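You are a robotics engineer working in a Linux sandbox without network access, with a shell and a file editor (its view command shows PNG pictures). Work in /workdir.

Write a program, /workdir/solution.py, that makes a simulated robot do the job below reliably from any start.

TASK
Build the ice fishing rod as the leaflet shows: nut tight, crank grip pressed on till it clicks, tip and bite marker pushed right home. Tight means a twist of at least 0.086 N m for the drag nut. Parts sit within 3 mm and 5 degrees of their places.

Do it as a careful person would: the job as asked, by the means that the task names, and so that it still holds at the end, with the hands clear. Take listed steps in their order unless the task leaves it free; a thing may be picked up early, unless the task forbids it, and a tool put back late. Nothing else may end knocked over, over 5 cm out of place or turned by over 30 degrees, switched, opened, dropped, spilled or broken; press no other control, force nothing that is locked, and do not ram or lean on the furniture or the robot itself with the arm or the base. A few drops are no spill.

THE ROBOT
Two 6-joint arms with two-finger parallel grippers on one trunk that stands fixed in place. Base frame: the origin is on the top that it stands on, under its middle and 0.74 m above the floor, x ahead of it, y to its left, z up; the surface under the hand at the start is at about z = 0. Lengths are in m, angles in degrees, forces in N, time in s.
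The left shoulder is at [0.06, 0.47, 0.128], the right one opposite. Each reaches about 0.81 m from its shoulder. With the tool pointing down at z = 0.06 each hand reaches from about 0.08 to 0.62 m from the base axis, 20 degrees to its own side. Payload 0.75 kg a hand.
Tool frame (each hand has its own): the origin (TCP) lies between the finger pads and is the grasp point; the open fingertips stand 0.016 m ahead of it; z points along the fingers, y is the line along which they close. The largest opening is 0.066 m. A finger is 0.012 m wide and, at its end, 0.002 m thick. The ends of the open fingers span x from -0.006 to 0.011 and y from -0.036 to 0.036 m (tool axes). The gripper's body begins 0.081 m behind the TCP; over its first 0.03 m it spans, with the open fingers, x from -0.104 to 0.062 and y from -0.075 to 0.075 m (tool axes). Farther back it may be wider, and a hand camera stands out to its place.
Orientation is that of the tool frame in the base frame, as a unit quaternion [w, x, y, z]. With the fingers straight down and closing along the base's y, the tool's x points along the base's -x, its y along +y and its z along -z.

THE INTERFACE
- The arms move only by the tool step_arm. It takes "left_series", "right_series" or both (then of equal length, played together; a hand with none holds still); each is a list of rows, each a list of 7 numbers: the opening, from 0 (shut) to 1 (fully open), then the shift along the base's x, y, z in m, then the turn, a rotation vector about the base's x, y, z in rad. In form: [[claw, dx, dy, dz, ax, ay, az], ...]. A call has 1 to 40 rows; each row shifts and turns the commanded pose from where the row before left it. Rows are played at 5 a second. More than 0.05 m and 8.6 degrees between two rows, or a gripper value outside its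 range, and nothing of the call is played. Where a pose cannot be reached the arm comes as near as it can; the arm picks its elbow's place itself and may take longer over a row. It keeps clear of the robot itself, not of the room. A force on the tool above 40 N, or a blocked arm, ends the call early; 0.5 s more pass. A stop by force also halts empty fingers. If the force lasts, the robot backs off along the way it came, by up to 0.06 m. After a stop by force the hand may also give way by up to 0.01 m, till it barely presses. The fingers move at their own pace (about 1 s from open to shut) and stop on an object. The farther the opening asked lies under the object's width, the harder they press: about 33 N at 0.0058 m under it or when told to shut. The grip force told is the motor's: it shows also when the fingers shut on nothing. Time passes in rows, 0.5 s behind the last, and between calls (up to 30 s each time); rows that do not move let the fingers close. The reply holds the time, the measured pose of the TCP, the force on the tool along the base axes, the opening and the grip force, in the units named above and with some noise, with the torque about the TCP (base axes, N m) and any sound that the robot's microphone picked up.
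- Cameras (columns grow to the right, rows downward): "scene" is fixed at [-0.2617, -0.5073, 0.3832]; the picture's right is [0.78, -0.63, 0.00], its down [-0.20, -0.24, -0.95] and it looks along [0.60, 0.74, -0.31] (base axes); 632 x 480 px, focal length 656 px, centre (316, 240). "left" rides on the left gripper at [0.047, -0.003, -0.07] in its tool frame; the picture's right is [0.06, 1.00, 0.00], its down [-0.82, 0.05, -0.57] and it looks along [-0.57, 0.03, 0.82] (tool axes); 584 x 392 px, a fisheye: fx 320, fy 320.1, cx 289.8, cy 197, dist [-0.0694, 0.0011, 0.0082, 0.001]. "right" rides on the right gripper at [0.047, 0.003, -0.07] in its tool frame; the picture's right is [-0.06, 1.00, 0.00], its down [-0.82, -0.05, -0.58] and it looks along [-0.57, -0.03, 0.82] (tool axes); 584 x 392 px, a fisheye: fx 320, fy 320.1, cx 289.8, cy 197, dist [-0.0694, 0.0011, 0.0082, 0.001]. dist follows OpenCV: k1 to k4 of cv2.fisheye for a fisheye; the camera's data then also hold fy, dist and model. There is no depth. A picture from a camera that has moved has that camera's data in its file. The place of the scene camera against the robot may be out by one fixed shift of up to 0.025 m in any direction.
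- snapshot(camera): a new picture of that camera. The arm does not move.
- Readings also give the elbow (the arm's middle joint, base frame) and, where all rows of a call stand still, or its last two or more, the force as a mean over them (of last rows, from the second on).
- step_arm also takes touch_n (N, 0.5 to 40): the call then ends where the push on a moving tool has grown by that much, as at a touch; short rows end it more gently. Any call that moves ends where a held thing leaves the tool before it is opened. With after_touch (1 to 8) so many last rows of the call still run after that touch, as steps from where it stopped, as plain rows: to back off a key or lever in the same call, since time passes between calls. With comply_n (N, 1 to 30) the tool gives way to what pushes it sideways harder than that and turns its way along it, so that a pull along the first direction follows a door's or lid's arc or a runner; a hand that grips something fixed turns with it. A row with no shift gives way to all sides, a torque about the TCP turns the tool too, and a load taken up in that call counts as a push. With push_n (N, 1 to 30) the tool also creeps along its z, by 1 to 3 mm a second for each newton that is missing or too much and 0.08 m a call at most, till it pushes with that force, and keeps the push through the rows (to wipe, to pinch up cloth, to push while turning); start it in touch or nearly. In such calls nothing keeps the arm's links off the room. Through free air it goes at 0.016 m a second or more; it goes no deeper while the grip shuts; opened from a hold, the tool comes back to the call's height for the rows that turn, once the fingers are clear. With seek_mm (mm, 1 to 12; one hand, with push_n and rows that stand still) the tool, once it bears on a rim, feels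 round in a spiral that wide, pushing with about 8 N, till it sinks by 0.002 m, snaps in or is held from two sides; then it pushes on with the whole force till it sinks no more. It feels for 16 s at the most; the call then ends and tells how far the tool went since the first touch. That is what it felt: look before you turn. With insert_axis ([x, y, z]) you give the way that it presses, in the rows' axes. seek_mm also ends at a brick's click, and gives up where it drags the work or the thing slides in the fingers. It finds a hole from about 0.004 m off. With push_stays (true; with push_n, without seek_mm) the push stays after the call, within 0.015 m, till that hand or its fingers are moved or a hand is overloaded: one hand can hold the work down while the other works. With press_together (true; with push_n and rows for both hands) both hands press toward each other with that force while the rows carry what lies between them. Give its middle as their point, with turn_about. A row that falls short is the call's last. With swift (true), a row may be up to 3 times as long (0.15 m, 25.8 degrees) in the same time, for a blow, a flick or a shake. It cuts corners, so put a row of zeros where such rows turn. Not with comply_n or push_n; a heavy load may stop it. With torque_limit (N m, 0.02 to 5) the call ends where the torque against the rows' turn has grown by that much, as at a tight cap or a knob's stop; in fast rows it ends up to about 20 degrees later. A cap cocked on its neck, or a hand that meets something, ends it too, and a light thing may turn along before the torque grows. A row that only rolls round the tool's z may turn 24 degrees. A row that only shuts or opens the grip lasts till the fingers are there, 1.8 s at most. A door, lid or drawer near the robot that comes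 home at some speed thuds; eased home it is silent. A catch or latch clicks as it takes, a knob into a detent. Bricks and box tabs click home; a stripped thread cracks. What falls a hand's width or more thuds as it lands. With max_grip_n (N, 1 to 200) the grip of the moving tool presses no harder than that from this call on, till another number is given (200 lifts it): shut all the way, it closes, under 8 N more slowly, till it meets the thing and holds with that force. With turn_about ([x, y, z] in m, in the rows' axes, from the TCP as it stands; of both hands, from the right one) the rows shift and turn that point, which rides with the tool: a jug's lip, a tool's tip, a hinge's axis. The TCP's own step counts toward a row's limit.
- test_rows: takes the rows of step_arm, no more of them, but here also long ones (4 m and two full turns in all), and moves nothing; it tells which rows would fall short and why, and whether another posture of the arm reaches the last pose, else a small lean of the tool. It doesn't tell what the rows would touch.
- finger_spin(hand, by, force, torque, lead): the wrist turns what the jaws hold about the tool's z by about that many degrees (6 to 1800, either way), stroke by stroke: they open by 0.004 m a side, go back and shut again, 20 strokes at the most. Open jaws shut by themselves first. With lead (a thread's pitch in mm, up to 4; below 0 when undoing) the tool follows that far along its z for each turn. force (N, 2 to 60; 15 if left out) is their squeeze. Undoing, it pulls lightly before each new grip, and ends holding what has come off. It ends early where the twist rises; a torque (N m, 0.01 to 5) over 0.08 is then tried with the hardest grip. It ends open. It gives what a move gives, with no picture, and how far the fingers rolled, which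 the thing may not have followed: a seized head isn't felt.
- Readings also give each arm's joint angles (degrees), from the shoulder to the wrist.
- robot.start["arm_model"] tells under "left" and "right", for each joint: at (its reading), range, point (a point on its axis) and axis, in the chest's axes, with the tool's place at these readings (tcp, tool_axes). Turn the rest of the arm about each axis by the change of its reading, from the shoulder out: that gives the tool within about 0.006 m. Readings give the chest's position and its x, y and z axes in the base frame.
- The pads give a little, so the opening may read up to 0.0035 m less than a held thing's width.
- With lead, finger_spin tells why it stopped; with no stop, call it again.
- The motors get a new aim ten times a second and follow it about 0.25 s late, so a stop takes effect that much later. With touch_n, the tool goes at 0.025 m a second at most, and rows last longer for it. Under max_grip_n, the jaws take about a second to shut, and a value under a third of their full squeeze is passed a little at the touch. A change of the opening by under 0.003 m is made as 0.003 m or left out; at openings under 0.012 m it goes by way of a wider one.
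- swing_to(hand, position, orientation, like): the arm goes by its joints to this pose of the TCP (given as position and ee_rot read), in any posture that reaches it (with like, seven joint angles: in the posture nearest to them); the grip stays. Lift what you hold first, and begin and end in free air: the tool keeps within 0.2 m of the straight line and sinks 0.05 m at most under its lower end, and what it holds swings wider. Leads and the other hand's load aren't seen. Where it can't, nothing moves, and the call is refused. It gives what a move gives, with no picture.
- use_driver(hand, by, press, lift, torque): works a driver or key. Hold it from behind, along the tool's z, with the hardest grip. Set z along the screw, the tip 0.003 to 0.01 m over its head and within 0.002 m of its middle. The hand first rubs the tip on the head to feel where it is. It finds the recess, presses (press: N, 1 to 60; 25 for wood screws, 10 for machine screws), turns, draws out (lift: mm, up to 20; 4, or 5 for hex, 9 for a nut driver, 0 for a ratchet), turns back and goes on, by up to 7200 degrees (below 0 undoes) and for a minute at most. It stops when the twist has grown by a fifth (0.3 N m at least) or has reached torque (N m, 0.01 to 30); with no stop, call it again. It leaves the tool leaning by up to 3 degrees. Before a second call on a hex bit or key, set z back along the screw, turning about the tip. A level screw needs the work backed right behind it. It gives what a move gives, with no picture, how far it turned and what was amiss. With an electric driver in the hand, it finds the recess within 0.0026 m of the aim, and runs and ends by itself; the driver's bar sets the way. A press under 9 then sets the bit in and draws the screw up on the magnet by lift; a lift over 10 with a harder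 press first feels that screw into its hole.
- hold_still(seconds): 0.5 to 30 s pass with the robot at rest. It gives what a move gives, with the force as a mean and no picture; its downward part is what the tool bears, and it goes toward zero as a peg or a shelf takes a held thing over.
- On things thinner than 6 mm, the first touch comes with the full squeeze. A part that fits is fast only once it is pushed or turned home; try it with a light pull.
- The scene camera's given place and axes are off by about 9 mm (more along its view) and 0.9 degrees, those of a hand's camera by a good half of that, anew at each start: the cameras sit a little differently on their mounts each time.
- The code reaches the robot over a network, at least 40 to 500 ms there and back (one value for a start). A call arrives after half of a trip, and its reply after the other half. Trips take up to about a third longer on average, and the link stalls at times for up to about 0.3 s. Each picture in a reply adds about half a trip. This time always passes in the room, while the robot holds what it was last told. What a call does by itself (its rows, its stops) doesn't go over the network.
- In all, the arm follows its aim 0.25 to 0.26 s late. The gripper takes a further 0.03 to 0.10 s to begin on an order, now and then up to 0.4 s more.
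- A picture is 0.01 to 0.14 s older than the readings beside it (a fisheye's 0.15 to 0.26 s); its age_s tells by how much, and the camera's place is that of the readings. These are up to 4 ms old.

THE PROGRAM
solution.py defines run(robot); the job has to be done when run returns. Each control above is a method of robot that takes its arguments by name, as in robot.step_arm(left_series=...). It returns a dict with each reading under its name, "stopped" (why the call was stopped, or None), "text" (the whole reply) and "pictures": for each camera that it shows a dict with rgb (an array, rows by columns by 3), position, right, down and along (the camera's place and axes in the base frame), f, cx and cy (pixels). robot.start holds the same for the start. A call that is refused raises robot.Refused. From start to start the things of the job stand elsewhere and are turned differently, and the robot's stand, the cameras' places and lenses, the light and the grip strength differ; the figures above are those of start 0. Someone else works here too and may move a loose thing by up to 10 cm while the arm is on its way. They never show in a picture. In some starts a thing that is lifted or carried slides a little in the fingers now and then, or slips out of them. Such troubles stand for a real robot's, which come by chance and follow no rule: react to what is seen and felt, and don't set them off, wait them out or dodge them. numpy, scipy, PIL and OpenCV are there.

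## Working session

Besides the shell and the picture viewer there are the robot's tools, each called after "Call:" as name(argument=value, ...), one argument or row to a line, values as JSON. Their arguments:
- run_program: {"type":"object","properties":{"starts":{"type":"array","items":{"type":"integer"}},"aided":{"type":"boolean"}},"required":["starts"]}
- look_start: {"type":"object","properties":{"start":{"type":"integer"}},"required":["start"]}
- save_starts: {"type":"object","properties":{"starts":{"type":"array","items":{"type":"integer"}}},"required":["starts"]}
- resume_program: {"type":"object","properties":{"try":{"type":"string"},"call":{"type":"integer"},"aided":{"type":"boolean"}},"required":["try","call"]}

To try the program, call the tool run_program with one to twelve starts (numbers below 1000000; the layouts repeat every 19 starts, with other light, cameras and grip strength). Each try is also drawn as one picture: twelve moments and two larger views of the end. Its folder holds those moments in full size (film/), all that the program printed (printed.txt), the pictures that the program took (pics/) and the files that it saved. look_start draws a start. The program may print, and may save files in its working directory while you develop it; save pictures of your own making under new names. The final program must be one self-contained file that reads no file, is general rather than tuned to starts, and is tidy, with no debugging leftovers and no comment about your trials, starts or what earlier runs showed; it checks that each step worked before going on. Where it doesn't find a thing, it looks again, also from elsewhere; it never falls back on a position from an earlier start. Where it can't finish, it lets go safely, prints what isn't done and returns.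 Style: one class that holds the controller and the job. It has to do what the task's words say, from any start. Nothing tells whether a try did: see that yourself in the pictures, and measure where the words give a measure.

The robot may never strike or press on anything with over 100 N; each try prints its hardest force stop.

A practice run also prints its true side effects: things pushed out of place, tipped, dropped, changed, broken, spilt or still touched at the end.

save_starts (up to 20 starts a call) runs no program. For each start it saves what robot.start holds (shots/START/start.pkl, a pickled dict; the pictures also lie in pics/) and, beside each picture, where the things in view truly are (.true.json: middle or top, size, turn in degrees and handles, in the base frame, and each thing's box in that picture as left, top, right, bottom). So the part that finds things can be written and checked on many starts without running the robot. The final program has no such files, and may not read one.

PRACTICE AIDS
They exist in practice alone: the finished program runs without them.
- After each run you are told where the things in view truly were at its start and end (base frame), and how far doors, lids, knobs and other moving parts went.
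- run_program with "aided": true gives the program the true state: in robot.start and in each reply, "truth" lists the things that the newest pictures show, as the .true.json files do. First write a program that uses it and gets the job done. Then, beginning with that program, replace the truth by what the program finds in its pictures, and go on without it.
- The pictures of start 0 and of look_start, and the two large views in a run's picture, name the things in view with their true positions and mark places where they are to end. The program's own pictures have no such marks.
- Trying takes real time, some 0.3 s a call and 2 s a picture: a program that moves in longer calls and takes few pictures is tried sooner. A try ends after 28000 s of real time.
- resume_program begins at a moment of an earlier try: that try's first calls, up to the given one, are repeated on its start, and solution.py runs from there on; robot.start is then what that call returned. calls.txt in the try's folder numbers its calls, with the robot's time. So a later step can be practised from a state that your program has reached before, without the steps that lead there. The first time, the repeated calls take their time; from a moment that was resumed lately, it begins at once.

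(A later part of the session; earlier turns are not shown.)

```bash
cd /workdir && ls && wc -l src/*.py && cat src/ctl.py
```

```text
__pycache__
an1.py
an2.py
ba.py
ba_finger.py
col.py
col2.py
cover.py
crop.py
dev.py
devv.py
ed.py
err.py
err2.py
exp
fl.py
hole.py
hole2.py
kin0.py
ld.py
lg.sh
lib0.py
m2.py
mk.sh
mont.py
mv.py
pics
pin.py
runs
seam.py
sh.py
sh2.py
shots
shp.py
shp2.py
sm.sh
solution.py
src
src_ctx5
src_ctx6
srch.py
start0
stats.py
t_det.py
t_in.py
tab.py
trk.py
trk2.py
   116 src/arm0.py
   402 src/ctl.py
   140 src/eng.py
    40 src/fing.py
   120 src/fit.py
    71 src/geo.py
   690 src/job.py
    58 src/kin.py
    13 src/pal.py
   227 src/parts.py
    87 src/wrap.py
  1964 total


# ---------------------------------------------------------------- the controller and the job

TRAVEL_HEIGHT, ATTEMPTS = 0.1, 6
FINGER_END, PAD_MIDDLE = 16 * MM, 3 * MM
NUT_HOME, STROKE = 26.4 * MM, 310 * DEG
LANE = np.array([(x, y, 0.014) for x in np.arange(0.09, 0.34, 0.01) for y in (-0.012, 0.012)])
SWEEP = lathe(None, [(60, 40), (105, 80), (125, 112), (400, 112)], sides=24)


class Mishap(Exception):
    """A step went wrong; the message says how."""


class RodBuilder:
    """Builds the rod with both arms, guided by the hands' cameras.

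    One Kalman filter holds the errors of the joints' readings and the places of the loose parts. A part's frame is
    relative to its carrier: the table (None), the hand that holds it, or the handle on which it is mounted.
    """

    def __init__(self, robot):
        self.robot, self.parts, self.view, self.clicked = robot, make_parts(), None, False
        self.handle, self.place_limit = self.parts['handle'], -np.inf
        self.left, self.right = self.arms = [self.make_arm(name, 12 * k) for k, name in enumerate(('left', 'right'))]
        for number, part in enumerate(self.parts.values()):
            part.slot = np.arange(6) + 24 + 6 * number
        self.errors = np.zeros(24)
        self.doubt = np.diag(np.r_[ZERO_SPREAD, SAG_SPREAD, ZERO_SPREAD, SAG_SPREAD, np.ones(6 * len(self.parts))] ** 2)
        self.read(robot.start)
        for arm in self.arms:
            self.rebase(arm)

    def make_arm(self, name, slot):
        start = self.robot.start
        shoulder = np.add(start['chest position'], start['arm_model'][name]['point'][1])
        return Record(name=name, shoulder=shoulder, zero=np.arange(6) + slot, sag=np.arange(6) + slot + 6, told=None,
                      drag=np.zeros(6), grip=OPENING, mount=None, holds=None, carrier=None, parked=False)

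    # ------------------------------------------------------------ moving

    def read(self, reply):
        """Take in the readings of a reply."""
        self.reply = reply
        self.clicked |= 'snap' in reply.get('heard', '') or 'click' in reply.get('heard', '')
        for arm in self.arms:
            rotation = Rotation.from_quat(np.roll(reply[arm.name + '_ee_rot'], -1)).as_matrix()
            told = backward(arm.shoulder, pose(rotation, reply[arm.name + '_position']))
            kept = 1.0 if arm.told is None else np.exp(-np.abs(told - arm.told).max() / (60 * DEG))
            self.errors[arm.sag] *= kept
            self.doubt[arm.sag] *= kept
            self.doubt[:, arm.sag] *= kept
            self.doubt[arm.sag, arm.sag] += (1 - kept ** 2) * SAG_SPREAD ** 2
            arm.told, arm.width = told, reply[arm.name + '_width']
        self.locate_arms()

    def locate_arms(self):
        for arm in self.arms:
            arm.joints = arm.told + self.errors[arm.zero] + self.errors[arm.sag]
            arm.frame = forward(arm.shoulder, arm.joints)
        if self.view:
            self.view.pose = self.view.arm.frame @ self.view.arm.mount

    def rebase(self, arm):
        """Count the commanded pose from the measured one, as the robot does after a stop."""
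        arm.aim, arm.lead = forward(arm.shoulder, arm.told), np.zeros(6)
        arm.lead_doubt = np.tile(np.diag([0.4 * DEG, 0.1 * DEG]) ** 2, (6, 1, 1))

    def command(self, aims, **options):
        """Play rows through the commanded poses, a list for each arm's name. Tell whether they ran to their end."""
        arms, rows = [arm for arm in self.arms if arm.name in aims], {name: [] for name in aims}
        for goals in zip(*(aims[arm.name] for arm in arms)):
            steps = np.array([difference(goal, arm.aim, np.zeros(3)) for arm, goal in zip(arms, goals)])
            count = int(np.max(np.linalg.norm(steps.reshape(-1, 2, 3), axis=2) / (0.048, 8.4 * DEG))) + 1
            for arm, goal, step in zip(arms, goals, steps):
                rows[arm.name] += [[float(arm.grip / OPENING), *(step / count).tolist()]] * count
                arm.aim = goal
        self.view = None
        for first in range(0, len(rows[arms[0].name]), 40):
            self.read(self.robot.step_arm(**{name + '_series': rows[name][first:first + 40] for name in rows}, **options))
            if self.reply['stopped'] or 'out of reach' in self.reply['text']:
                for arm in arms:
                    self.rebase(arm)
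                return False
        for arm in arms:
            arm.lead = backward(arm.shoulder, arm.aim) - arm.told
        return True

    def follow(self, arm, path, free=True):
        """Go through joint angles, each joint aimed ahead by its friction."""
        aims, start, last, lead, way = [], arm.told, arm.told, arm.lead, np.zeros(6)
        for joints in np.array(path) - (arm.joints - arm.told):
            moving = np.abs(joints - last) > np.where(np.sign(joints - last) == np.sign(lead), 0.02 * DEG, LEAST_RETURN)
            way, last = np.where(moving, np.sign(joints - last), way), np.where(moving, joints, last)
            lead = np.where(way != 0, way * (friction(joints) + arm.drag), lead)
            aims.append(forward(arm.shoulder, joints + lead))
        if self.command({arm.name: aims}):
            self.mend_aim(arm, way * (free and not self.bears(arm)), np.abs(arm.told - start))
        elif self.reply['stopped'] or np.abs(arm.told - last).max() > 5 * DEG:
            raise Mishap(self.reply['stopped'] or f'the {arm.name} hand cannot reach where it is to go')

    def mend_aim(self, arm, way, travel):
        """Learn from the joints that moved freely how their friction and the commanded pose have drifted."""
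        arm.lead_doubt += np.diag([0.012 * travel[:3].max() + 0.03 * DEG, 0.002 * travel[:3].max()]) ** 2
        excess = arm.lead - way * (friction(arm.told) + arm.drag)
        for joint in np.flatnonzero(way):
            slope, doubt = np.array([1, way[joint]]), arm.lead_doubt[joint]
            gain = doubt @ slope / (slope @ doubt @ slope + (0.07 * DEG + 0.005 * travel[joint]) ** 2)
            arm.lead[joint] -= gain[0] * excess[joint]
            arm.drag[joint] += gain[1] * excess[joint]
            arm.lead_doubt[joint] = doubt - np.outer(gain, slope @ doubt)
        arm.aim = forward(arm.shoulder, arm.told + arm.lead)

    def bears(self, arm):
        """Whether the hand presses down on something."""
        return self.reply[arm.name + '_force'][2] > 13

    def move(self, arm, goal, within=None, step=0.02, free=True):
        """Go straight to a tool pose, and creep on till it is reached within that much sideways."""
        arm.parked = False
        self.follow(arm, straight(arm.shoulder, arm.frame, goal, step), free)
        for leeway in np.linspace(1, 3, 12 if within else 0):
            miss = difference(goal, arm.frame, np.zeros(3))
            axis = self.where(arm.holds)[:3, 2] if arm.holds else UP
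            askew = np.linalg.norm(miss[3:]) > leeway * 0.6 * DEG
            if max(np.linalg.norm(np.cross(miss[:3], axis)), abs(miss[:3] @ axis) / 2) < leeway * within and not askew:
                break
            if self.bears(arm):
                goal = offset(z=0.5 * MM - miss[2]) @ goal
                miss[2] = 0.5 * MM
            slopes = jacobian(arm.shoulder, arm.joints, arm.frame[:3, 3])
            nudge = np.linalg.solve(slopes, miss) if askew else np.r_[np.linalg.solve(slopes[:3, :3], miss[:3]), 0, 0, 0]
            self.follow(arm, [arm.joints + nudge], free)

    def advance(self, arm, goal, way, step=2.5 * MM):
        """Creep along a line to a tool pose. Return how much of the way is left where the tool is held up."""
        stalls, left = 0, (goal - arm.frame)[:3, 3] @ way
        while left > 0.6 * MM and stalls < 2:
            self.move(arm, offset(*(-way * max(left - step, -0.5 * MM))) @ goal)
            before, left = left, (goal - arm.frame)[:3, 3] @ way
            stalls = stalls + 1 if before - left < 0.35 * step else 0
        return left

    def centre(self, arm):
        """Aim each joint at the middle of its friction, so that the arm stays put."""
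        self.command({arm.name: [forward(arm.shoulder, arm.told)]})

    def roll(self, arm, angle, step=8 * DEG, **options):
        """Turn the wrist alone to that angle. Tell whether it got there."""
        turns = np.linspace(0, angle - arm.joints[5], int(abs(angle - arm.joints[5]) / step) + 2)[1:]
        return self.command({arm.name: [arm.aim @ pose(rot_z(by)) for by in turns]}, **options)

    def pushing(self, arm, told, force):
        """The commanded pose that makes an arm with those joint readings push with about that force."""
        torques = force @ jacobian(arm.shoulder, arm.joints, arm.frame[:3, 3])[:3]
        return {arm.name: [forward(arm.shoulder, told + torques / STIFFNESS)]}

    def jaws(self, arm, width, force=200):
        arm.grip = float(np.clip(width, 0, OPENING))
        self.command({arm.name: [arm.aim]}, max_grip_n=force)

    def travel(self, arm, goal):
        """Go to a tool pose over the things on the table, turning the hand where it has room."""
        for other in self.arms:
            if other is not arm and not other.parked and not other.holds:
                self.park(other)
        self.fly(arm, goal)

    def park(self, arm):
        self.fly(arm, pointing((0.25, np.sign(arm.shoulder[1]) * 0.42, 0.24), np.pi))
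        arm.parked = True

    def fly(self, arm, goal):
        ends = [self.raised(arm, frame) for frame in (arm.frame, goal)]
        between = (ends[0][:3, 3] + ends[1][:3, 3]) / 2
        routes = [[]] + [[pose(end[:3, :3], (x, y, max(between[2], height))) for end in ends]
                         for height in (0.12, 0.2) for x, y in ((0.26, between[1]), (0.3, arm.shoulder[1] * 0.35))]
        shape, pieces, best = self.shape_of(arm), self.obstacles(arm), None
        for route in routes:
            stops = [ends[0], *route, ends[1]]
            path = [joints for leg in zip(stops, stops[1:]) for joints in straight(arm.shoulder, *leg, 0.04)]
            gap = min(self.room(forward(arm.shoulder, joints), shape, pieces) + min(slack(joints), 0) for joints in path)
            if best is None or gap > best[0] + 2 * MM:
                best = gap, path
            if gap > 2 * MM:
                break
        arm.parked = False
        self.follow(arm, straight(arm.shoulder, arm.frame, ends[0], 0.02) + best[1])
        if not np.allclose(goal, ends[1]):
            self.move(arm, goal)

    def raised(self, arm, frame):
        """The pose at the height for travel, drawn toward the shoulder where it would be out of reach."""
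        frame = offset(z=max(TRAVEL_HEIGHT - frame[2, 3], 0)) @ frame
        for _ in range(10):
            if backward(arm.shoulder, frame)[2] < JOINT_LOW[2]:
                frame = offset(*(5 * MM * unit(arm.shoulder - frame[:3, 3]) * (1, 1, 0))) @ frame
        return frame

    # ------------------------------------------------------------ room to move

    def where(self, thing):
        return thing.frame if thing.carrier is None else self.where(thing.carrier) @ thing.frame

    def known(self, thing):
        return thing is None or thing.frame is not None and self.known(thing.carrier)

    def rides_on(self, thing, carrier):
        return thing is not None and (thing is carrier or self.rides_on(thing.carrier, carrier))

    def pieces(self, *left_out):
        """The solids of all known parts but these and what they carry, with their frames."""
        return [(piece, self.where(part)) for part in self.parts.values() for piece in part.solids
                if self.known(part) and not any(self.rides_on(part, out) for out in left_out)]

    def fixtures(self):
        """The robot's feet, and the stands on which the washers and the tip were laid out."""
        found = [(POST, np.eye(4))] + [(FOOT, offset(*arm.shoulder[:2])) for arm in self.arms]
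        cork, brass, tip = (self.parts[name].home for name in ('cork', 'brass', 'tip'))
        if cork is not None and brass is not None:
            found.append((BOARD, pose(rot_z(heading((brass - cork)[:3, 3])), cork[:3, 3] * (1, 1, 0))))
        if tip is not None:
            found.append((TIP_REST, pose(rot_z(heading(tip[:3, 2])), tip[:3, 3] * (1, 1, 0))))
        return found

    def obstacles(self, arm, *left_out):
        other = self.right if arm is self.left else self.left
        hand = [(piece, other.frame) for piece in hand_shape(other.width).solids] if other.holds else []
        return self.pieces(arm, *left_out) + self.fixtures() + hand

    def shape_of(self, arm, width=None):
        """The points of a hand and of what it holds, with the room that they are to keep."""
        shape = hand_shape(arm.width if width is None else width)
        if arm.holds:
            shape.points = np.vstack([shape.points, carry(arm.holds.frame, arm.holds.skin)])
            shape.margins = np.r_[shape.margins, np.full(len(arm.holds.skin), MM)]
        return shape

    def room(self, tool, shape, pieces):
        """The room to spare at a tool pose: to things, to the table, and to the leaflet that leans behind the parts."""
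        points = carry(tool, shape.points)
        laid_out = [carry(part.home, part.middle)[0] for name, part in self.parts.items()
                    if part.home is not None and name in ('cork', 'brass', 'tip')]
        back = max([carry(tool, (0, 0, FINGER_END))[0], *laid_out]) + 0.035
        behind = np.where(points[:, 2] < 0.28, back + 0.33 * points[:, 2] - points[:, 0], 1)
        gap = min((points[:, 2] - shape.margins + 2 * MM).min(), (behind - shape.margins).min(), 0.03)
        return distance_to(pieces, points, shape.margins, gap) if gap > 0 else gap

    def ease(self, arm, tool, shape, pieces, rise=0.04):
        """What speaks against a tool pose that is approached from above; None where it cannot be taken."""
        joints = backward(arm.shoulder, tool)
        spare = min(slack(joints), slack(backward(arm.shoulder, offset(z=rise) @ tool)))
        if spare < 0:
            return None
        gap = self.room(tool, shape, pieces)
        if gap < -8 * MM:
            return None
        strain = max(0, 1 - spare / (20 * DEG)) + max(0, 2.5 - joints[2] / (20 * DEG)) + 0.1 * abs(joints[5])
        return strain + max(0, 1 - gap / (3 * MM)) + 8 * max(0, -gap / (3 * MM))

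    # ------------------------------------------------------------ seeing

    def look(self, arm):
        """Take a picture with a hand's camera."""
        self.read(self.robot.hold_still(seconds=0.5))
        picture = self.robot.snapshot(camera=arm.name)['pictures'][arm.name]
        if arm.mount is None:
            arm.mount = self.find_mount(arm, picture)
        self.view = view = make_view(picture, arm.frame @ arm.mount)
        view.arm = arm
        mask_fingers(view, arm.width, arm.frame)
        return view

    def find_mount(self, arm, picture):
        """Where the camera truly sits on the hand, from the open fingers in its picture."""
        axes = Rotation.from_matrix(np.array([picture[name] for name in ('right', 'down', 'along')]).T).as_matrix()
        given = inverse(forward(arm.shoulder, arm.told)) @ pose(axes, picture['position'])
        view, fingers = make_view(picture, given), Record(solids=finger_solids(arm.width, 'black'), middle=given[:3, 3])
        fits = [fit(view, fingers, offset(*(along * given[:3, 2])), np.eye(4), firm(7 * MM, 0.4 * DEG, 0.4 * DEG),
                    reaches=(35, 25, 12, 6, 3, 2, 2)) for along in (-0.012, 0, 0.012)]
        return inverse(max(fits, key=lambda found: found.score).frame) @ given

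    def link(self, part):
        """How the filter's errors show in a sighting of a part, and how such a sighting scatters."""
        arm, middle = self.view.arm, carry(self.where(part), part.middle)
        slopes, thing = np.zeros((6, len(self.doubt))), part
        while thing is not None and thing is not arm:
            lever = np.eye(6)
            lever[:3, 3:] = np.cross(middle - carry(self.where(thing), thing.middle), np.eye(3))
            axes = np.eye(3) if thing.carrier is None else self.where(thing.carrier)[:3, :3]
            slopes[:, thing.slot] = lever @ np.kron(np.eye(2), axes)
            thing = thing.carrier
        if thing is None:
            slopes[:, arm.zero] = slopes[:, arm.sag] = -jacobian(arm.shoulder, arm.joints, middle)
        sight = middle - self.view.pose[:3, 3]
        distance = np.linalg.norm(sight)
        depth = distance * (0.002 + 0.1 * MM / np.sqrt(part.area / np.pi) + 0.02 * distance)
        return slopes, np.linalg.inv(firm(0.002 * distance, (2.5 if part.lying else 0.8) * DEG, 0.8 * DEG, unit(sight), depth))

    def learn(self, part, found):
        """Correct the filter by a fit; a part that is far from where it was expected is taken to have moved."""
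        for anew in (part.frame is None, True):
            if anew and part.carrier is None:
                self.set_down(part, found.frame, 0.05, 1.0)
            elif anew:
                self.loosen(part, *(((4, 0.3, 4), (3, 15, 3)) if part.carrier is self.view.arm else ((5, 5, 5), (10, 10, 10))))
            slopes, scatter = self.link(part)
            spread = slopes @ self.doubt @ slopes.T + scatter
            weigh = np.linalg.inv(np.eye(6) + found.information @ spread)
            pull = weigh @ (found.information @ difference(found.frame, self.where(part), part.middle) + found.pull)
            found.surprise = pull @ spread @ pull
            if anew or found.surprise < 25:
                break
        step = self.doubt @ slopes.T @ pull
        self.doubt -= self.doubt @ slopes.T @ weigh @ found.information @ slopes @ self.doubt
        self.doubt = (self.doubt + self.doubt.T) / 2
        self.errors += step[:24]
        for other in self.parts.values():
            if other.frame is not None:
                other.frame = change(other.frame, step[other.slot], carry(other.frame, other.middle))
                other.home = other.home if other.touched else other.frame
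        self.locate_arms()

    def attach(self, part, carrier, frame, shifts, turns):
        """Take a part to be on a carrier at that frame, within shifts (mm) and turns (degrees) in the carrier's axes."""
        part.carrier, part.frame = carrier, frame if carrier is None else inverse(self.where(carrier)) @ frame
        self.doubt[part.slot] = 0
        self.doubt[:, part.slot] = 0
        self.doubt[part.slot, part.slot] = np.r_[np.multiply(shifts, MM), np.multiply(turns, DEG)] ** 2

    def set_down(self, part, frame, shift, spin):
        """Take a part to rest level about there, not known better than by that shift and spin."""
        levels = part.levels if part.touched else part.levels[:part.laid_out]
        frame = resting(part, np.r_[carry(frame, part.middle)[:2], levels.mean()], yaw_of(part, frame))
        self.attach(part, None, frame, (shift / MM, shift / MM, 0.4 + 0.7 * np.ptp(levels) / MM), (part.tilt, part.tilt, spin / DEG))

    def loosen(self, part, shifts, turns):
        """Allow for a part's having been nudged."""
        self.doubt[part.slot, part.slot] += np.r_[np.multiply(shifts, MM), np.multiply(turns, DEG)] ** 2

    def track(self, part):
        """Find a part near where it is expected in the last picture. Tell whether it was there."""
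        view, expected = self.view, self.where(part)
        others = [entry for entry in self.pieces() if not any(entry[0] is own for own in part.solids)]
        slopes, scatter = self.link(part)
        spread = slopes @ self.doubt @ slopes.T + scatter + np.diag([1.5 * MM] * 3 + [1 * DEG] * 3) ** 2
        distance = np.linalg.norm(carry(expected, part.middle) - view.pose[:3, 3])
        span = np.clip(3 * np.sqrt(spread[0, 0] + spread[1, 1]) / distance * view.focal[0], 12, 45)
        found = fit_near(view, part, expected, 2 * spread, span, others, view.arm.frame[:3, 1] if part.carrier is view.arm else None)
        if found.score < (0.5 if part.carrier is None else 0.4):
            return False
        self.learn(part, found)
        if part.colour == 'white' and part.carrier is None and wrong_way_round(view, part.frame):
            part.frame = part.frame @ pose(rot_x(np.pi), (0, 0, CRANK_LENGTH))
        return True

    def search(self, part, least=0.0):
        """Find a loose part anywhere in the last picture. Tell whether it was found."""
        fits = [fit_resting(self.view, part, guess, 12) for guess in blob_guesses(self.view, part)]
        fits = [found for found in fits if found.merit > max(part.least, least) and not self.taken(part, found.frame)]
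        if fits:
            found = max(fits, key=lambda found: found.merit)
            part.frame, part.merit = None, found.merit
            self.learn(part, found)
            self.track(part)
        return bool(fits)

    def taken(self, part, frame):
        """Whether a place cannot be this part's: off the work area, inside another part, or twice found empty."""
        middle = carry(frame, part.middle)
        inside = distance_to(self.pieces(part), middle[None]) < 0
        empty = sum(np.linalg.norm(middle - spot) < 0.015 for spot in part.missed) > 1
        return inside or empty or not (-0.05 < middle[0] < 0.65 and abs(middle[1]) < 0.62)

    def survey(self, wanted):
        """Look over the table from above till these parts are found."""
        for x, y, yaw, lean in SURVEY_POSES:
            arm = self.left if y > 0 else self.right
            self.travel(arm, pointing((x, y, 0.22), yaw * DEG, lean * DEG))
            self.look(arm)
            for part in self.parts.values():
                if part.carrier is None and not (part.frame is not None and self.track(part)):
                    self.search(part, 0.0 if part.frame is None else part.merit + 0.05)
            if all(part.frame is not None for part in wanted):
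                return
        for part in wanted:
            part.missed = []
        raise Mishap('not found: ' + ', '.join(part.title for part in wanted if part.frame is None))

    def find(self, arm, part):
        """Look at a part that is expected below the hand; else look for it from higher up, then from elsewhere."""
        self.look(arm)
        if self.track(part) or self.search(part):
            return
        part.missed.append(carry(part.frame, part.middle))
        self.travel(arm, self.raised(arm, offset(z=0.22 - arm.frame[2, 3]) @ arm.frame))
        self.look(arm)
        if not self.search(part):
            part.frame = None
            self.survey([part])
        part.missed = [spot for spot in part.missed if part is not self.handle]
```

```bash
cd /workdir && sed -n 1,330p src/job.py
```

```text
    # ------------------------------------------------------------ picking up

    def lies_flat(self, part):
        """Whether a part is a washer that is off its peg."""
        return len(part.levels) == 3 and carry(part.frame, part.middle)[2] < part.levels[:2].mean()

    def grasps(self, part):
        """Tool poses that would grip a loose part, each with what speaks against it, the plainest first."""
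        found, frame = [], part.frame
        if part is self.handle:
            spot, depth, yaws, sides = (-41 * MM, 0, 12 * MM), FINGER_END, yaw_of(part, frame) + np.array([0, np.pi]), [0]
        elif part.lying:
            spot, depth = part.grip_spot, part.grip_depth
            yaws = yaw_of(part, frame) + np.array([0, np.pi] if part is self.parts['crank'] else [0])
            sides = [0, 10, -10, 20, -20, 30, -30]
        else:
            spot, depth, yaws, sides = part.grip_spot, part.grip_depth, SPINS, [0]
            depth = FINGER_END - spot[2] if self.lies_flat(part) else depth
        for yaw in yaws:
            for lean in (0, 8, -8, 16, -16, 24, -24) if part is not self.parts['nut'] else (0,):
                for side in sides:
                    tool = pointing(carry(frame, spot), yaw, lean * DEG, side * DEG) @ offset(-part.grip_aside, 0, -depth)
                    found.append((abs(lean) / 12 + abs(side) / 25, tool))
        return sorted(found, key=lambda entry: entry[0])

    def plan_grasp(self, part, arms, grasps, suits=lambda arm, hold: 0):
        """The best arm and tool pose among the grasps; suits tells what speaks against a hold, or None."""
        best, shape = None, hand_shape(min(part.width + 14 * MM, OPENING))
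        for arm in arms:
            pieces = self.obstacles(arm, part)
            for cost, tool in grasps:
                if best and cost > best[0]:
                    break
                strain = self.ease(arm, tool, shape, pieces)
                if strain is not None:
                    cost += strain + 0.15 * np.linalg.norm(turn_vector(tool[:3, :3] @ arm.frame[:3, :3].T)) + 0.3 * arm.parked
                    later = suits(arm, inverse(tool) @ part.frame) if not best or cost < best[0] else None
                    if later is not None and (not best or cost + later < best[0]):
                        best = cost + later, arm, tool
        if best is None:
            raise Mishap(f'no grasp for the {part.title} is within reach')
        return best[1:]

    def strayed(self, part, frame, limit):
        """Whether a part has turned out to be elsewhere than at that frame, or to point another way."""
        miss = difference(part.frame, frame, part.middle)
        return np.linalg.norm(miss[:3]) > limit or np.linalg.norm(miss[3:]) > 25 * DEG

    def approach(self, part, plan):
        """Bring open fingers round a part, by a plan that gives an arm and a tool pose. Return the arm."""
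        if part.frame is None:
            self.survey([part])
        for _ in range(6):
            arm, tool = plan()
            above = tool @ offset(z=-0.05) if tool[2, 2] < -0.8 else pointing(tool[:3, 3], heading(tool[:3, 0]))
            self.travel(arm, self.raised(arm, above))
            hold = inverse(tool) @ part.frame
            self.find(arm, part)
            if self.view.arm is not arm or self.strayed(part, tool @ hold, 0.025):
                continue
            again, tool = plan()
            if again is not arm:
                continue
            hold = inverse(tool) @ part.frame
            arm.grip = min(part.width + 14 * MM, OPENING)
            (self.move if tool[:3, 0] @ arm.frame[:3, 0] > 0.8 else self.travel)(arm, tool @ offset(z=-0.035))
            self.look(arm)
            if not self.track(part) or self.strayed(part, tool @ hold, 0.015):
                continue
            tool = part.frame @ inverse(hold)
            self.move(arm, tool @ offset(z=-part.grip_above), within=MM)
            self.look(arm)
            self.track(part)
            if self.strayed(part, tool @ hold, 0.006):
                continue
            tool = part.frame @ inverse(hold)
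            if self.lies_flat(part):
                self.move(arm, offset(z=2 * MM) @ tool, within=0.6 * MM)
                self.advance(arm, offset(z=-2 * MM) @ tool, -UP, 1.5 * MM)
            else:
                self.move(arm, tool, within=0.6 * MM, step=0.006)
            return arm
        raise Mishap(f'the {part.title} did not stay where it was seen')

    def has(self, arm, part):
        """Whether the shut fingers stand as far apart as that part would keep them."""
        return abs(arm.width - part.width + 2 * MM) < 4 * MM

    def grip(self, arm, part):
        self.jaws(arm, 0)
        part.touched, part.missed = True, []
        if not self.has(arm, part):
            raise Mishap(f'the fingers did not close on the {part.title}')
        arm.holds, part.hitches = part, 0
        self.attach(part, arm, self.where(part), (1, 0.4, 1), (1.5, 3, 2))
        part.frame[1, 3] -= carry(part.frame, part.grip_spot)[1]

    def pick(self, part, plan):
        """Pick a loose part up, unless a hand has it already, and see how it lies in the hand. Return the arm."""
        if part.carrier is not None:
            return part.carrier
        arm = self.approach(part, plan)
        self.grip(arm, part)
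        self.move(arm, offset(z=0.03) @ arm.frame, step=0.008)
        if not self.has(arm, part):
            raise Mishap(f'the {part.title} has slipped out')
        self.look(arm)
        self.track(part)
        return arm

    def put_down(self, arm, place):
        """Lay the held part down at that frame."""
        part, tool = arm.holds, place @ inverse(arm.holds.frame)
        tool = offset(z=max(-carry(tool, (0, 0, FINGER_END))[2], 0)) @ tool
        self.travel(arm, offset(z=0.03) @ tool)
        self.move(arm, offset(z=-0.7 * MM) @ tool, step=0.006, free=False)
        self.set_down(part, self.where(part), 4 * MM, 4 * DEG)
        self.let_go(arm, rise=0.05)
        self.find(arm, part)

    def free_spots(self, arm, part):
        """Spots on the table within an arm's easy reach, each with the room round it."""
        pieces, side = self.obstacles(arm, part), np.sign(arm.shoulder[1])
        spots = [np.array([x, side * y + 0.03 * (1 - side), part.levels.min()])
                 for x in (0.13, 0.18, 0.23, 0.28) for y in (0.08, 0.14, 0.2, 0.26, 0.32)]
        return [(spot, gap) for spot in spots for gap in [distance_to(pieces, spot[None], limit=0.06)] if gap > 0.03]

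    def put_aside(self, arm):
        """Lay the held part down wherever there is room for it."""
        part, options = arm.holds, []
        shape, pieces = self.shape_of(arm, arm.width + 8 * MM), self.obstacles(arm, part)
        for spot, gap in self.free_spots(arm, part):
            for yaw in SPINS[::3]:
                place = resting(part, spot, yaw)
                tool = offset(z=2 * MM) @ place @ inverse(part.frame)
                strain = self.ease(arm, tool, shape, pieces)
                if strain is not None:
                    options.append((strain - gap / 0.02 + abs(wrap(yaw + 90 * DEG)) * 0.2, place))
        if not options:
            raise Mishap(f'there is no room to lay the {part.title} down')
        self.put_down(arm, min(options, key=lambda entry: entry[0])[1])

    def let_go(self, arm, room=8 * MM, rise=0.03):
        """Open the fingers and draw them back."""
        self.jaws(arm, arm.width + room)
        arm.holds = None
        self.move(arm, arm.frame @ offset(z=-rise), step=0.01)

    # ------------------------------------------------------------ the handle's place

    def rate_place(self, frame, things, fixtures, least_gap=0.008):
        """What speaks against a frame of the handle: both hands are to reach it, and the whole rod needs room."""
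        (x, y), yaw = frame[:2, 3], yaw_of(self.handle, frame)
        reach = max(np.hypot(*((x, y) - arm.shoulder[:2])) for arm in self.arms)
        gap = min(distance_to(things, carry(frame, self.handle.skin[::3]), limit=0.025), distance_to(fixtures, carry(frame, LANE)))
        cost = np.hypot(x - 0.22, y) / 0.05 + max(reach - 0.53, 0) / 0.01 + abs(wrap(yaw + 90 * DEG)) / (25 * DEG) - gap / 0.006
        return cost if gap > least_gap else cost + 20

    def lay_out_handle(self, handle):
        """Put the handle where the rod can be built, unless it lies about as well already."""
        if handle.frame is None:
            self.survey([handle])
        fixtures = self.fixtures()
        things = self.pieces(handle) + fixtures
        if handle.carrier is None and self.rate_place(handle.frame, things, fixtures, 0) < self.place_limit:
            return
        places = [pose(rot_z(yaw * DEG), (x, y, 0)) for x in np.arange(0.18, 0.31, 0.015)
                  for y in np.arange(-0.06, 0.1, 0.015) for yaw in range(-110, -69, 10)]
        cost, place = min(((self.rate_place(frame, things, fixtures), frame) for frame in places), key=lambda entry: entry[0])
        shape = hand_shape(handle.width + 8 * MM)

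        def suits(arm, hold):
            return self.ease(arm, place @ inverse(hold), shape, self.obstacles(arm, handle))

        if handle.carrier or self.rate_place(handle.frame, things, fixtures) > cost + 0.7:
            self.put_down(self.pick(handle, lambda: self.plan_grasp(handle, self.arms, self.grasps(handle), suits)), place)
        self.place_limit = cost + 3

    # ------------------------------------------------------------ fitting a part

    def plan_spin(self, arm, hold, target, width, spins=SPINS):
        """The best turn about its own axis for a held part to reach a target: the cost and the tool pose, or None."""
        shape, pieces, best = hand_shape(width), self.obstacles(arm, arm.holds), None
        for spin in spins:
            tool = target @ pose(rot_z(spin)) @ inverse(hold)
            strain = self.ease(arm, tool, shape, pieces) if tool[2, 2] < -0.5 else None
            if strain is not None and (best is None or strain + 3 * (1 + tool[2, 2]) < best[0]):
                best = strain + 3 * (1 + tool[2, 2]), tool
        return best

    def place_of(self, part):
        return self.where(part.base) @ part.seat

    def plan_fetch(self, part, grasps, arms):
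        """The best arm and grasp that let a part reach its place."""
        def suits(arm, hold):
            best = self.plan_spin(arm, hold, self.place_of(part), part.width + 6 * MM, SPINS[::2])
            return best and best[0]

        return self.plan_grasp(part, arms, grasps(part), suits)

    def fetch(self, part, grasps, arms):
        return self.pick(part, lambda: self.plan_fetch(part, grasps, arms))

    def before_mouth(self, arm, back):
        """The tool pose that holds a part so far before its mouth."""
        part = arm.holds
        best = self.plan_spin(arm, part.frame, self.place_of(part), part.width + 6 * MM)
        if best is None:
            raise Mishap(f'the {part.title} cannot be brought to its place as it is held')
        return offset(*((part.depth + back) * self.place_of(part)[:3, 2])) @ best[1]

    def tool_for(self, arm, target):
        """The tool pose that brings the held part's end and axis to the target, with the least turn."""
        held = self.where(arm.holds)
        return pose(swing(held[:3, 2], target[:3, 2]) @ held[:3, :3], target[:3, 3]) @ inverse(arm.holds.frame)

    def line_up(self, arm, lift):
        """Bring the held part to just before its mouth, by sight of both."""
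        part, base = arm.holds, arm.holds.base
        for _ in range(4):
            self.look(arm)
            if not self.track(part):
                raise Mishap(f'the {part.title} is not seen in the hand')
            if not any([self.track(thing) for thing in (base.carrier, base) if thing is not None]):
                raise Mishap(f'the {base.title} is not where it was')
            goal = self.tool_for(arm, offset(z=lift) @ self.where(base) @ part.mouth @ offset(z=3 * MM))
            miss = np.linalg.norm(difference(goal, arm.frame, part.frame[:3, 3])[:3])
            self.move(arm, goal, 0.5 * MM, step=0.01)
            if miss < 3 * MM:
                return

    def shake(self, arm, way, size):
        """Rub to and fro across the way in, keeping the push."""
        across = unit(np.cross(way, arm.frame[:3, 3] - arm.shoulder))
        for side in (across, np.cross(way, across)):
            shifts = [offset(*(side * size * share)) for share in (0.5, 1, 0.5, 0, -0.5, -1, -0.5, 0)]
            self.follow(arm, [backward(arm.shoulder, shift @ arm.frame) for shift in shifts], free=False)

    def feed(self, arm, short=0.0):
        """Feed the held part in at its mouth, to that much short of its seat.

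        Where it catches, it is rubbed about; only the springy tip would follow that, so the marker is tried anew.
        """
        part = arm.holds
        lifts, rubs = ((0, 0, 0), (2, 2.5, 3, 0)) if part is not self.parts['marker'] else ((0, 0, 1, -1, 0, 1.7, -1.7), (0,))
        for lift in lifts:
            self.line_up(arm, lift * MM)
            seat = offset(z=lift * MM) @ self.place_of(part)
            goal, way = self.tool_for(arm, seat @ offset(z=short)), -seat[:3, 2]
            try:
                for size in rubs:
                    left = self.advance(arm, goal, way)
                    print('   feed', part.title, 'left', round(left / MM, 1), 'at', (inverse(seat) @ self.where(part))[:3, 3] / MM, self.reply[arm.name + '_force'])
                    if left < part.spare:
                        return
                    if size:
                        self.shake(arm, way, size * MM)
            except Mishap:
                if 'left the tool' in self.reply['text']:
                    raise
            self.back_out(arm)
        raise Mishap(f'the {part.title} does not go on')

    def back_out(self, arm):
        """Draw the held part back along its axis till it is clear of its mouth."""
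        mouth = self.where(arm.holds.base) @ arm.holds.mouth
        inside = (mouth - self.where(arm.holds))[:3, 3] @ mouth[:3, 2]
        self.move(arm, offset(*(mouth[:3, 2] * (inside + 8 * MM))) @ arm.frame, step=0.005, free=False)
        self.loosen(self.handle, (2, 2, 0), (0, 0, 2))
        self.loosen(arm.holds, (1, 0, 1), (0, 3, 0))

    def leave_on(self, arm):
        """Let go of the held part at its seat."""
        part = arm.holds
        spin = rot_z(heading((inverse(self.place_of(part)) @ self.where(part))[:3, 0]))
        self.let_go(arm, 6 * MM, 0.02)
        self.attach(part, part.base, self.place_of(part) @ pose(spin), np.abs(part.seat[:3, :3]) @ (1, 1, 2), (2, 2, 2))
        self.loosen(self.handle, (2, 2, 0), (0, 0, 2))

    def easiest(self, arm, tools, width, *left_out):
        """Those of the tool poses that the arm can take with its fingers that far apart, the easiest first."""
        shape, pieces = self.shape_of(arm, width), self.obstacles(arm, *left_out)
        rated = [(strain + 0.1 * np.linalg.norm(turn_vector(tool[:3, :3] @ arm.frame[:3, :3].T)), tool)
                 for tool in tools for strain in [self.ease(arm, tool, shape, pieces)] if strain is not None]
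        if not rated:
            raise Mishap(f'the {arm.name} hand has no room where it is to go')
        return [tool for _, tool in sorted(rated, key=lambda entry: entry[0])]

    def view_poses(self, arm, spot, height=0.075):
        """Tool poses from which the camera looks straight down on a spot, from different sides."""
        tools, chosen = [pointing((0, 0, height), yaw, -25 * DEG) for yaw in SPINS], []
        for tool in self.easiest(arm, [offset(*(spot - (tool @ arm.mount)[:3, 3])[:2]) @ tool for tool in tools], OPENING):
            if all(tool[:3, 1] @ other[:3, 1] < 0.3 for other in chosen):
                chosen.append(tool)
        return chosen

    def sight_on_base(self, part):
        """Look in the last picture for a part anywhere between its seat and its mouth. Tell whether it is there."""
        others, fits = self.pieces(part), []
        spread = np.linalg.inv(firm(1.5 * MM, 3 * DEG, 3 * DEG, self.place_of(part)[:3, 2], 3 * MM))
        spin = np.eye(3) if part.carrier is not part.base else rot_z(heading((inverse(part.seat) @ part.frame)[:3, 0]))
        for share in (0, 0.27, 0.54, 0.8):
            guess = self.place_of(part) @ pose(spin, (0, 0, share * part.depth))
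            fits.append(fit_near(self.view, part, guess, spread, 12, others))
        found = max(fits, key=lambda found: found.score)
        if found.score < 0.55 or np.linalg.norm((inverse(self.place_of(part)) @ found.frame)[:2, 3]) > 3 * MM:
            return False
        self.attach(part, part.base, found.frame, np.abs(part.seat[:3, :3]) @ (1.5, 1.5, 3), (2, 2, 2))
        return self.track(part)

    def mounted(self, part):
        """Whether a part that has left the hand is on its base; if not, it counts as loose again."""
        if not part.touched or any(part.carrier is arm for arm in self.arms):
            return False
        arm = self.right if part.base.lying or part.seat[0, 3] > 0.03 or self.left.parked else self.left
        arm.grip = OPENING
        for tool in self.view_poses(arm, carry(self.place_of(part), part.middle))[:2]:
            self.travel(arm, tool)
            self.look(arm)
            if self.track(part.base) and self.sight_on_base(part):
                return True
        if part.carrier is not None:
            self.set_down(part, self.where(part), 0.03, 1.0)
        return False

    # ------------------------------------------------------------ the reel

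    def slip_on(self, part):
```

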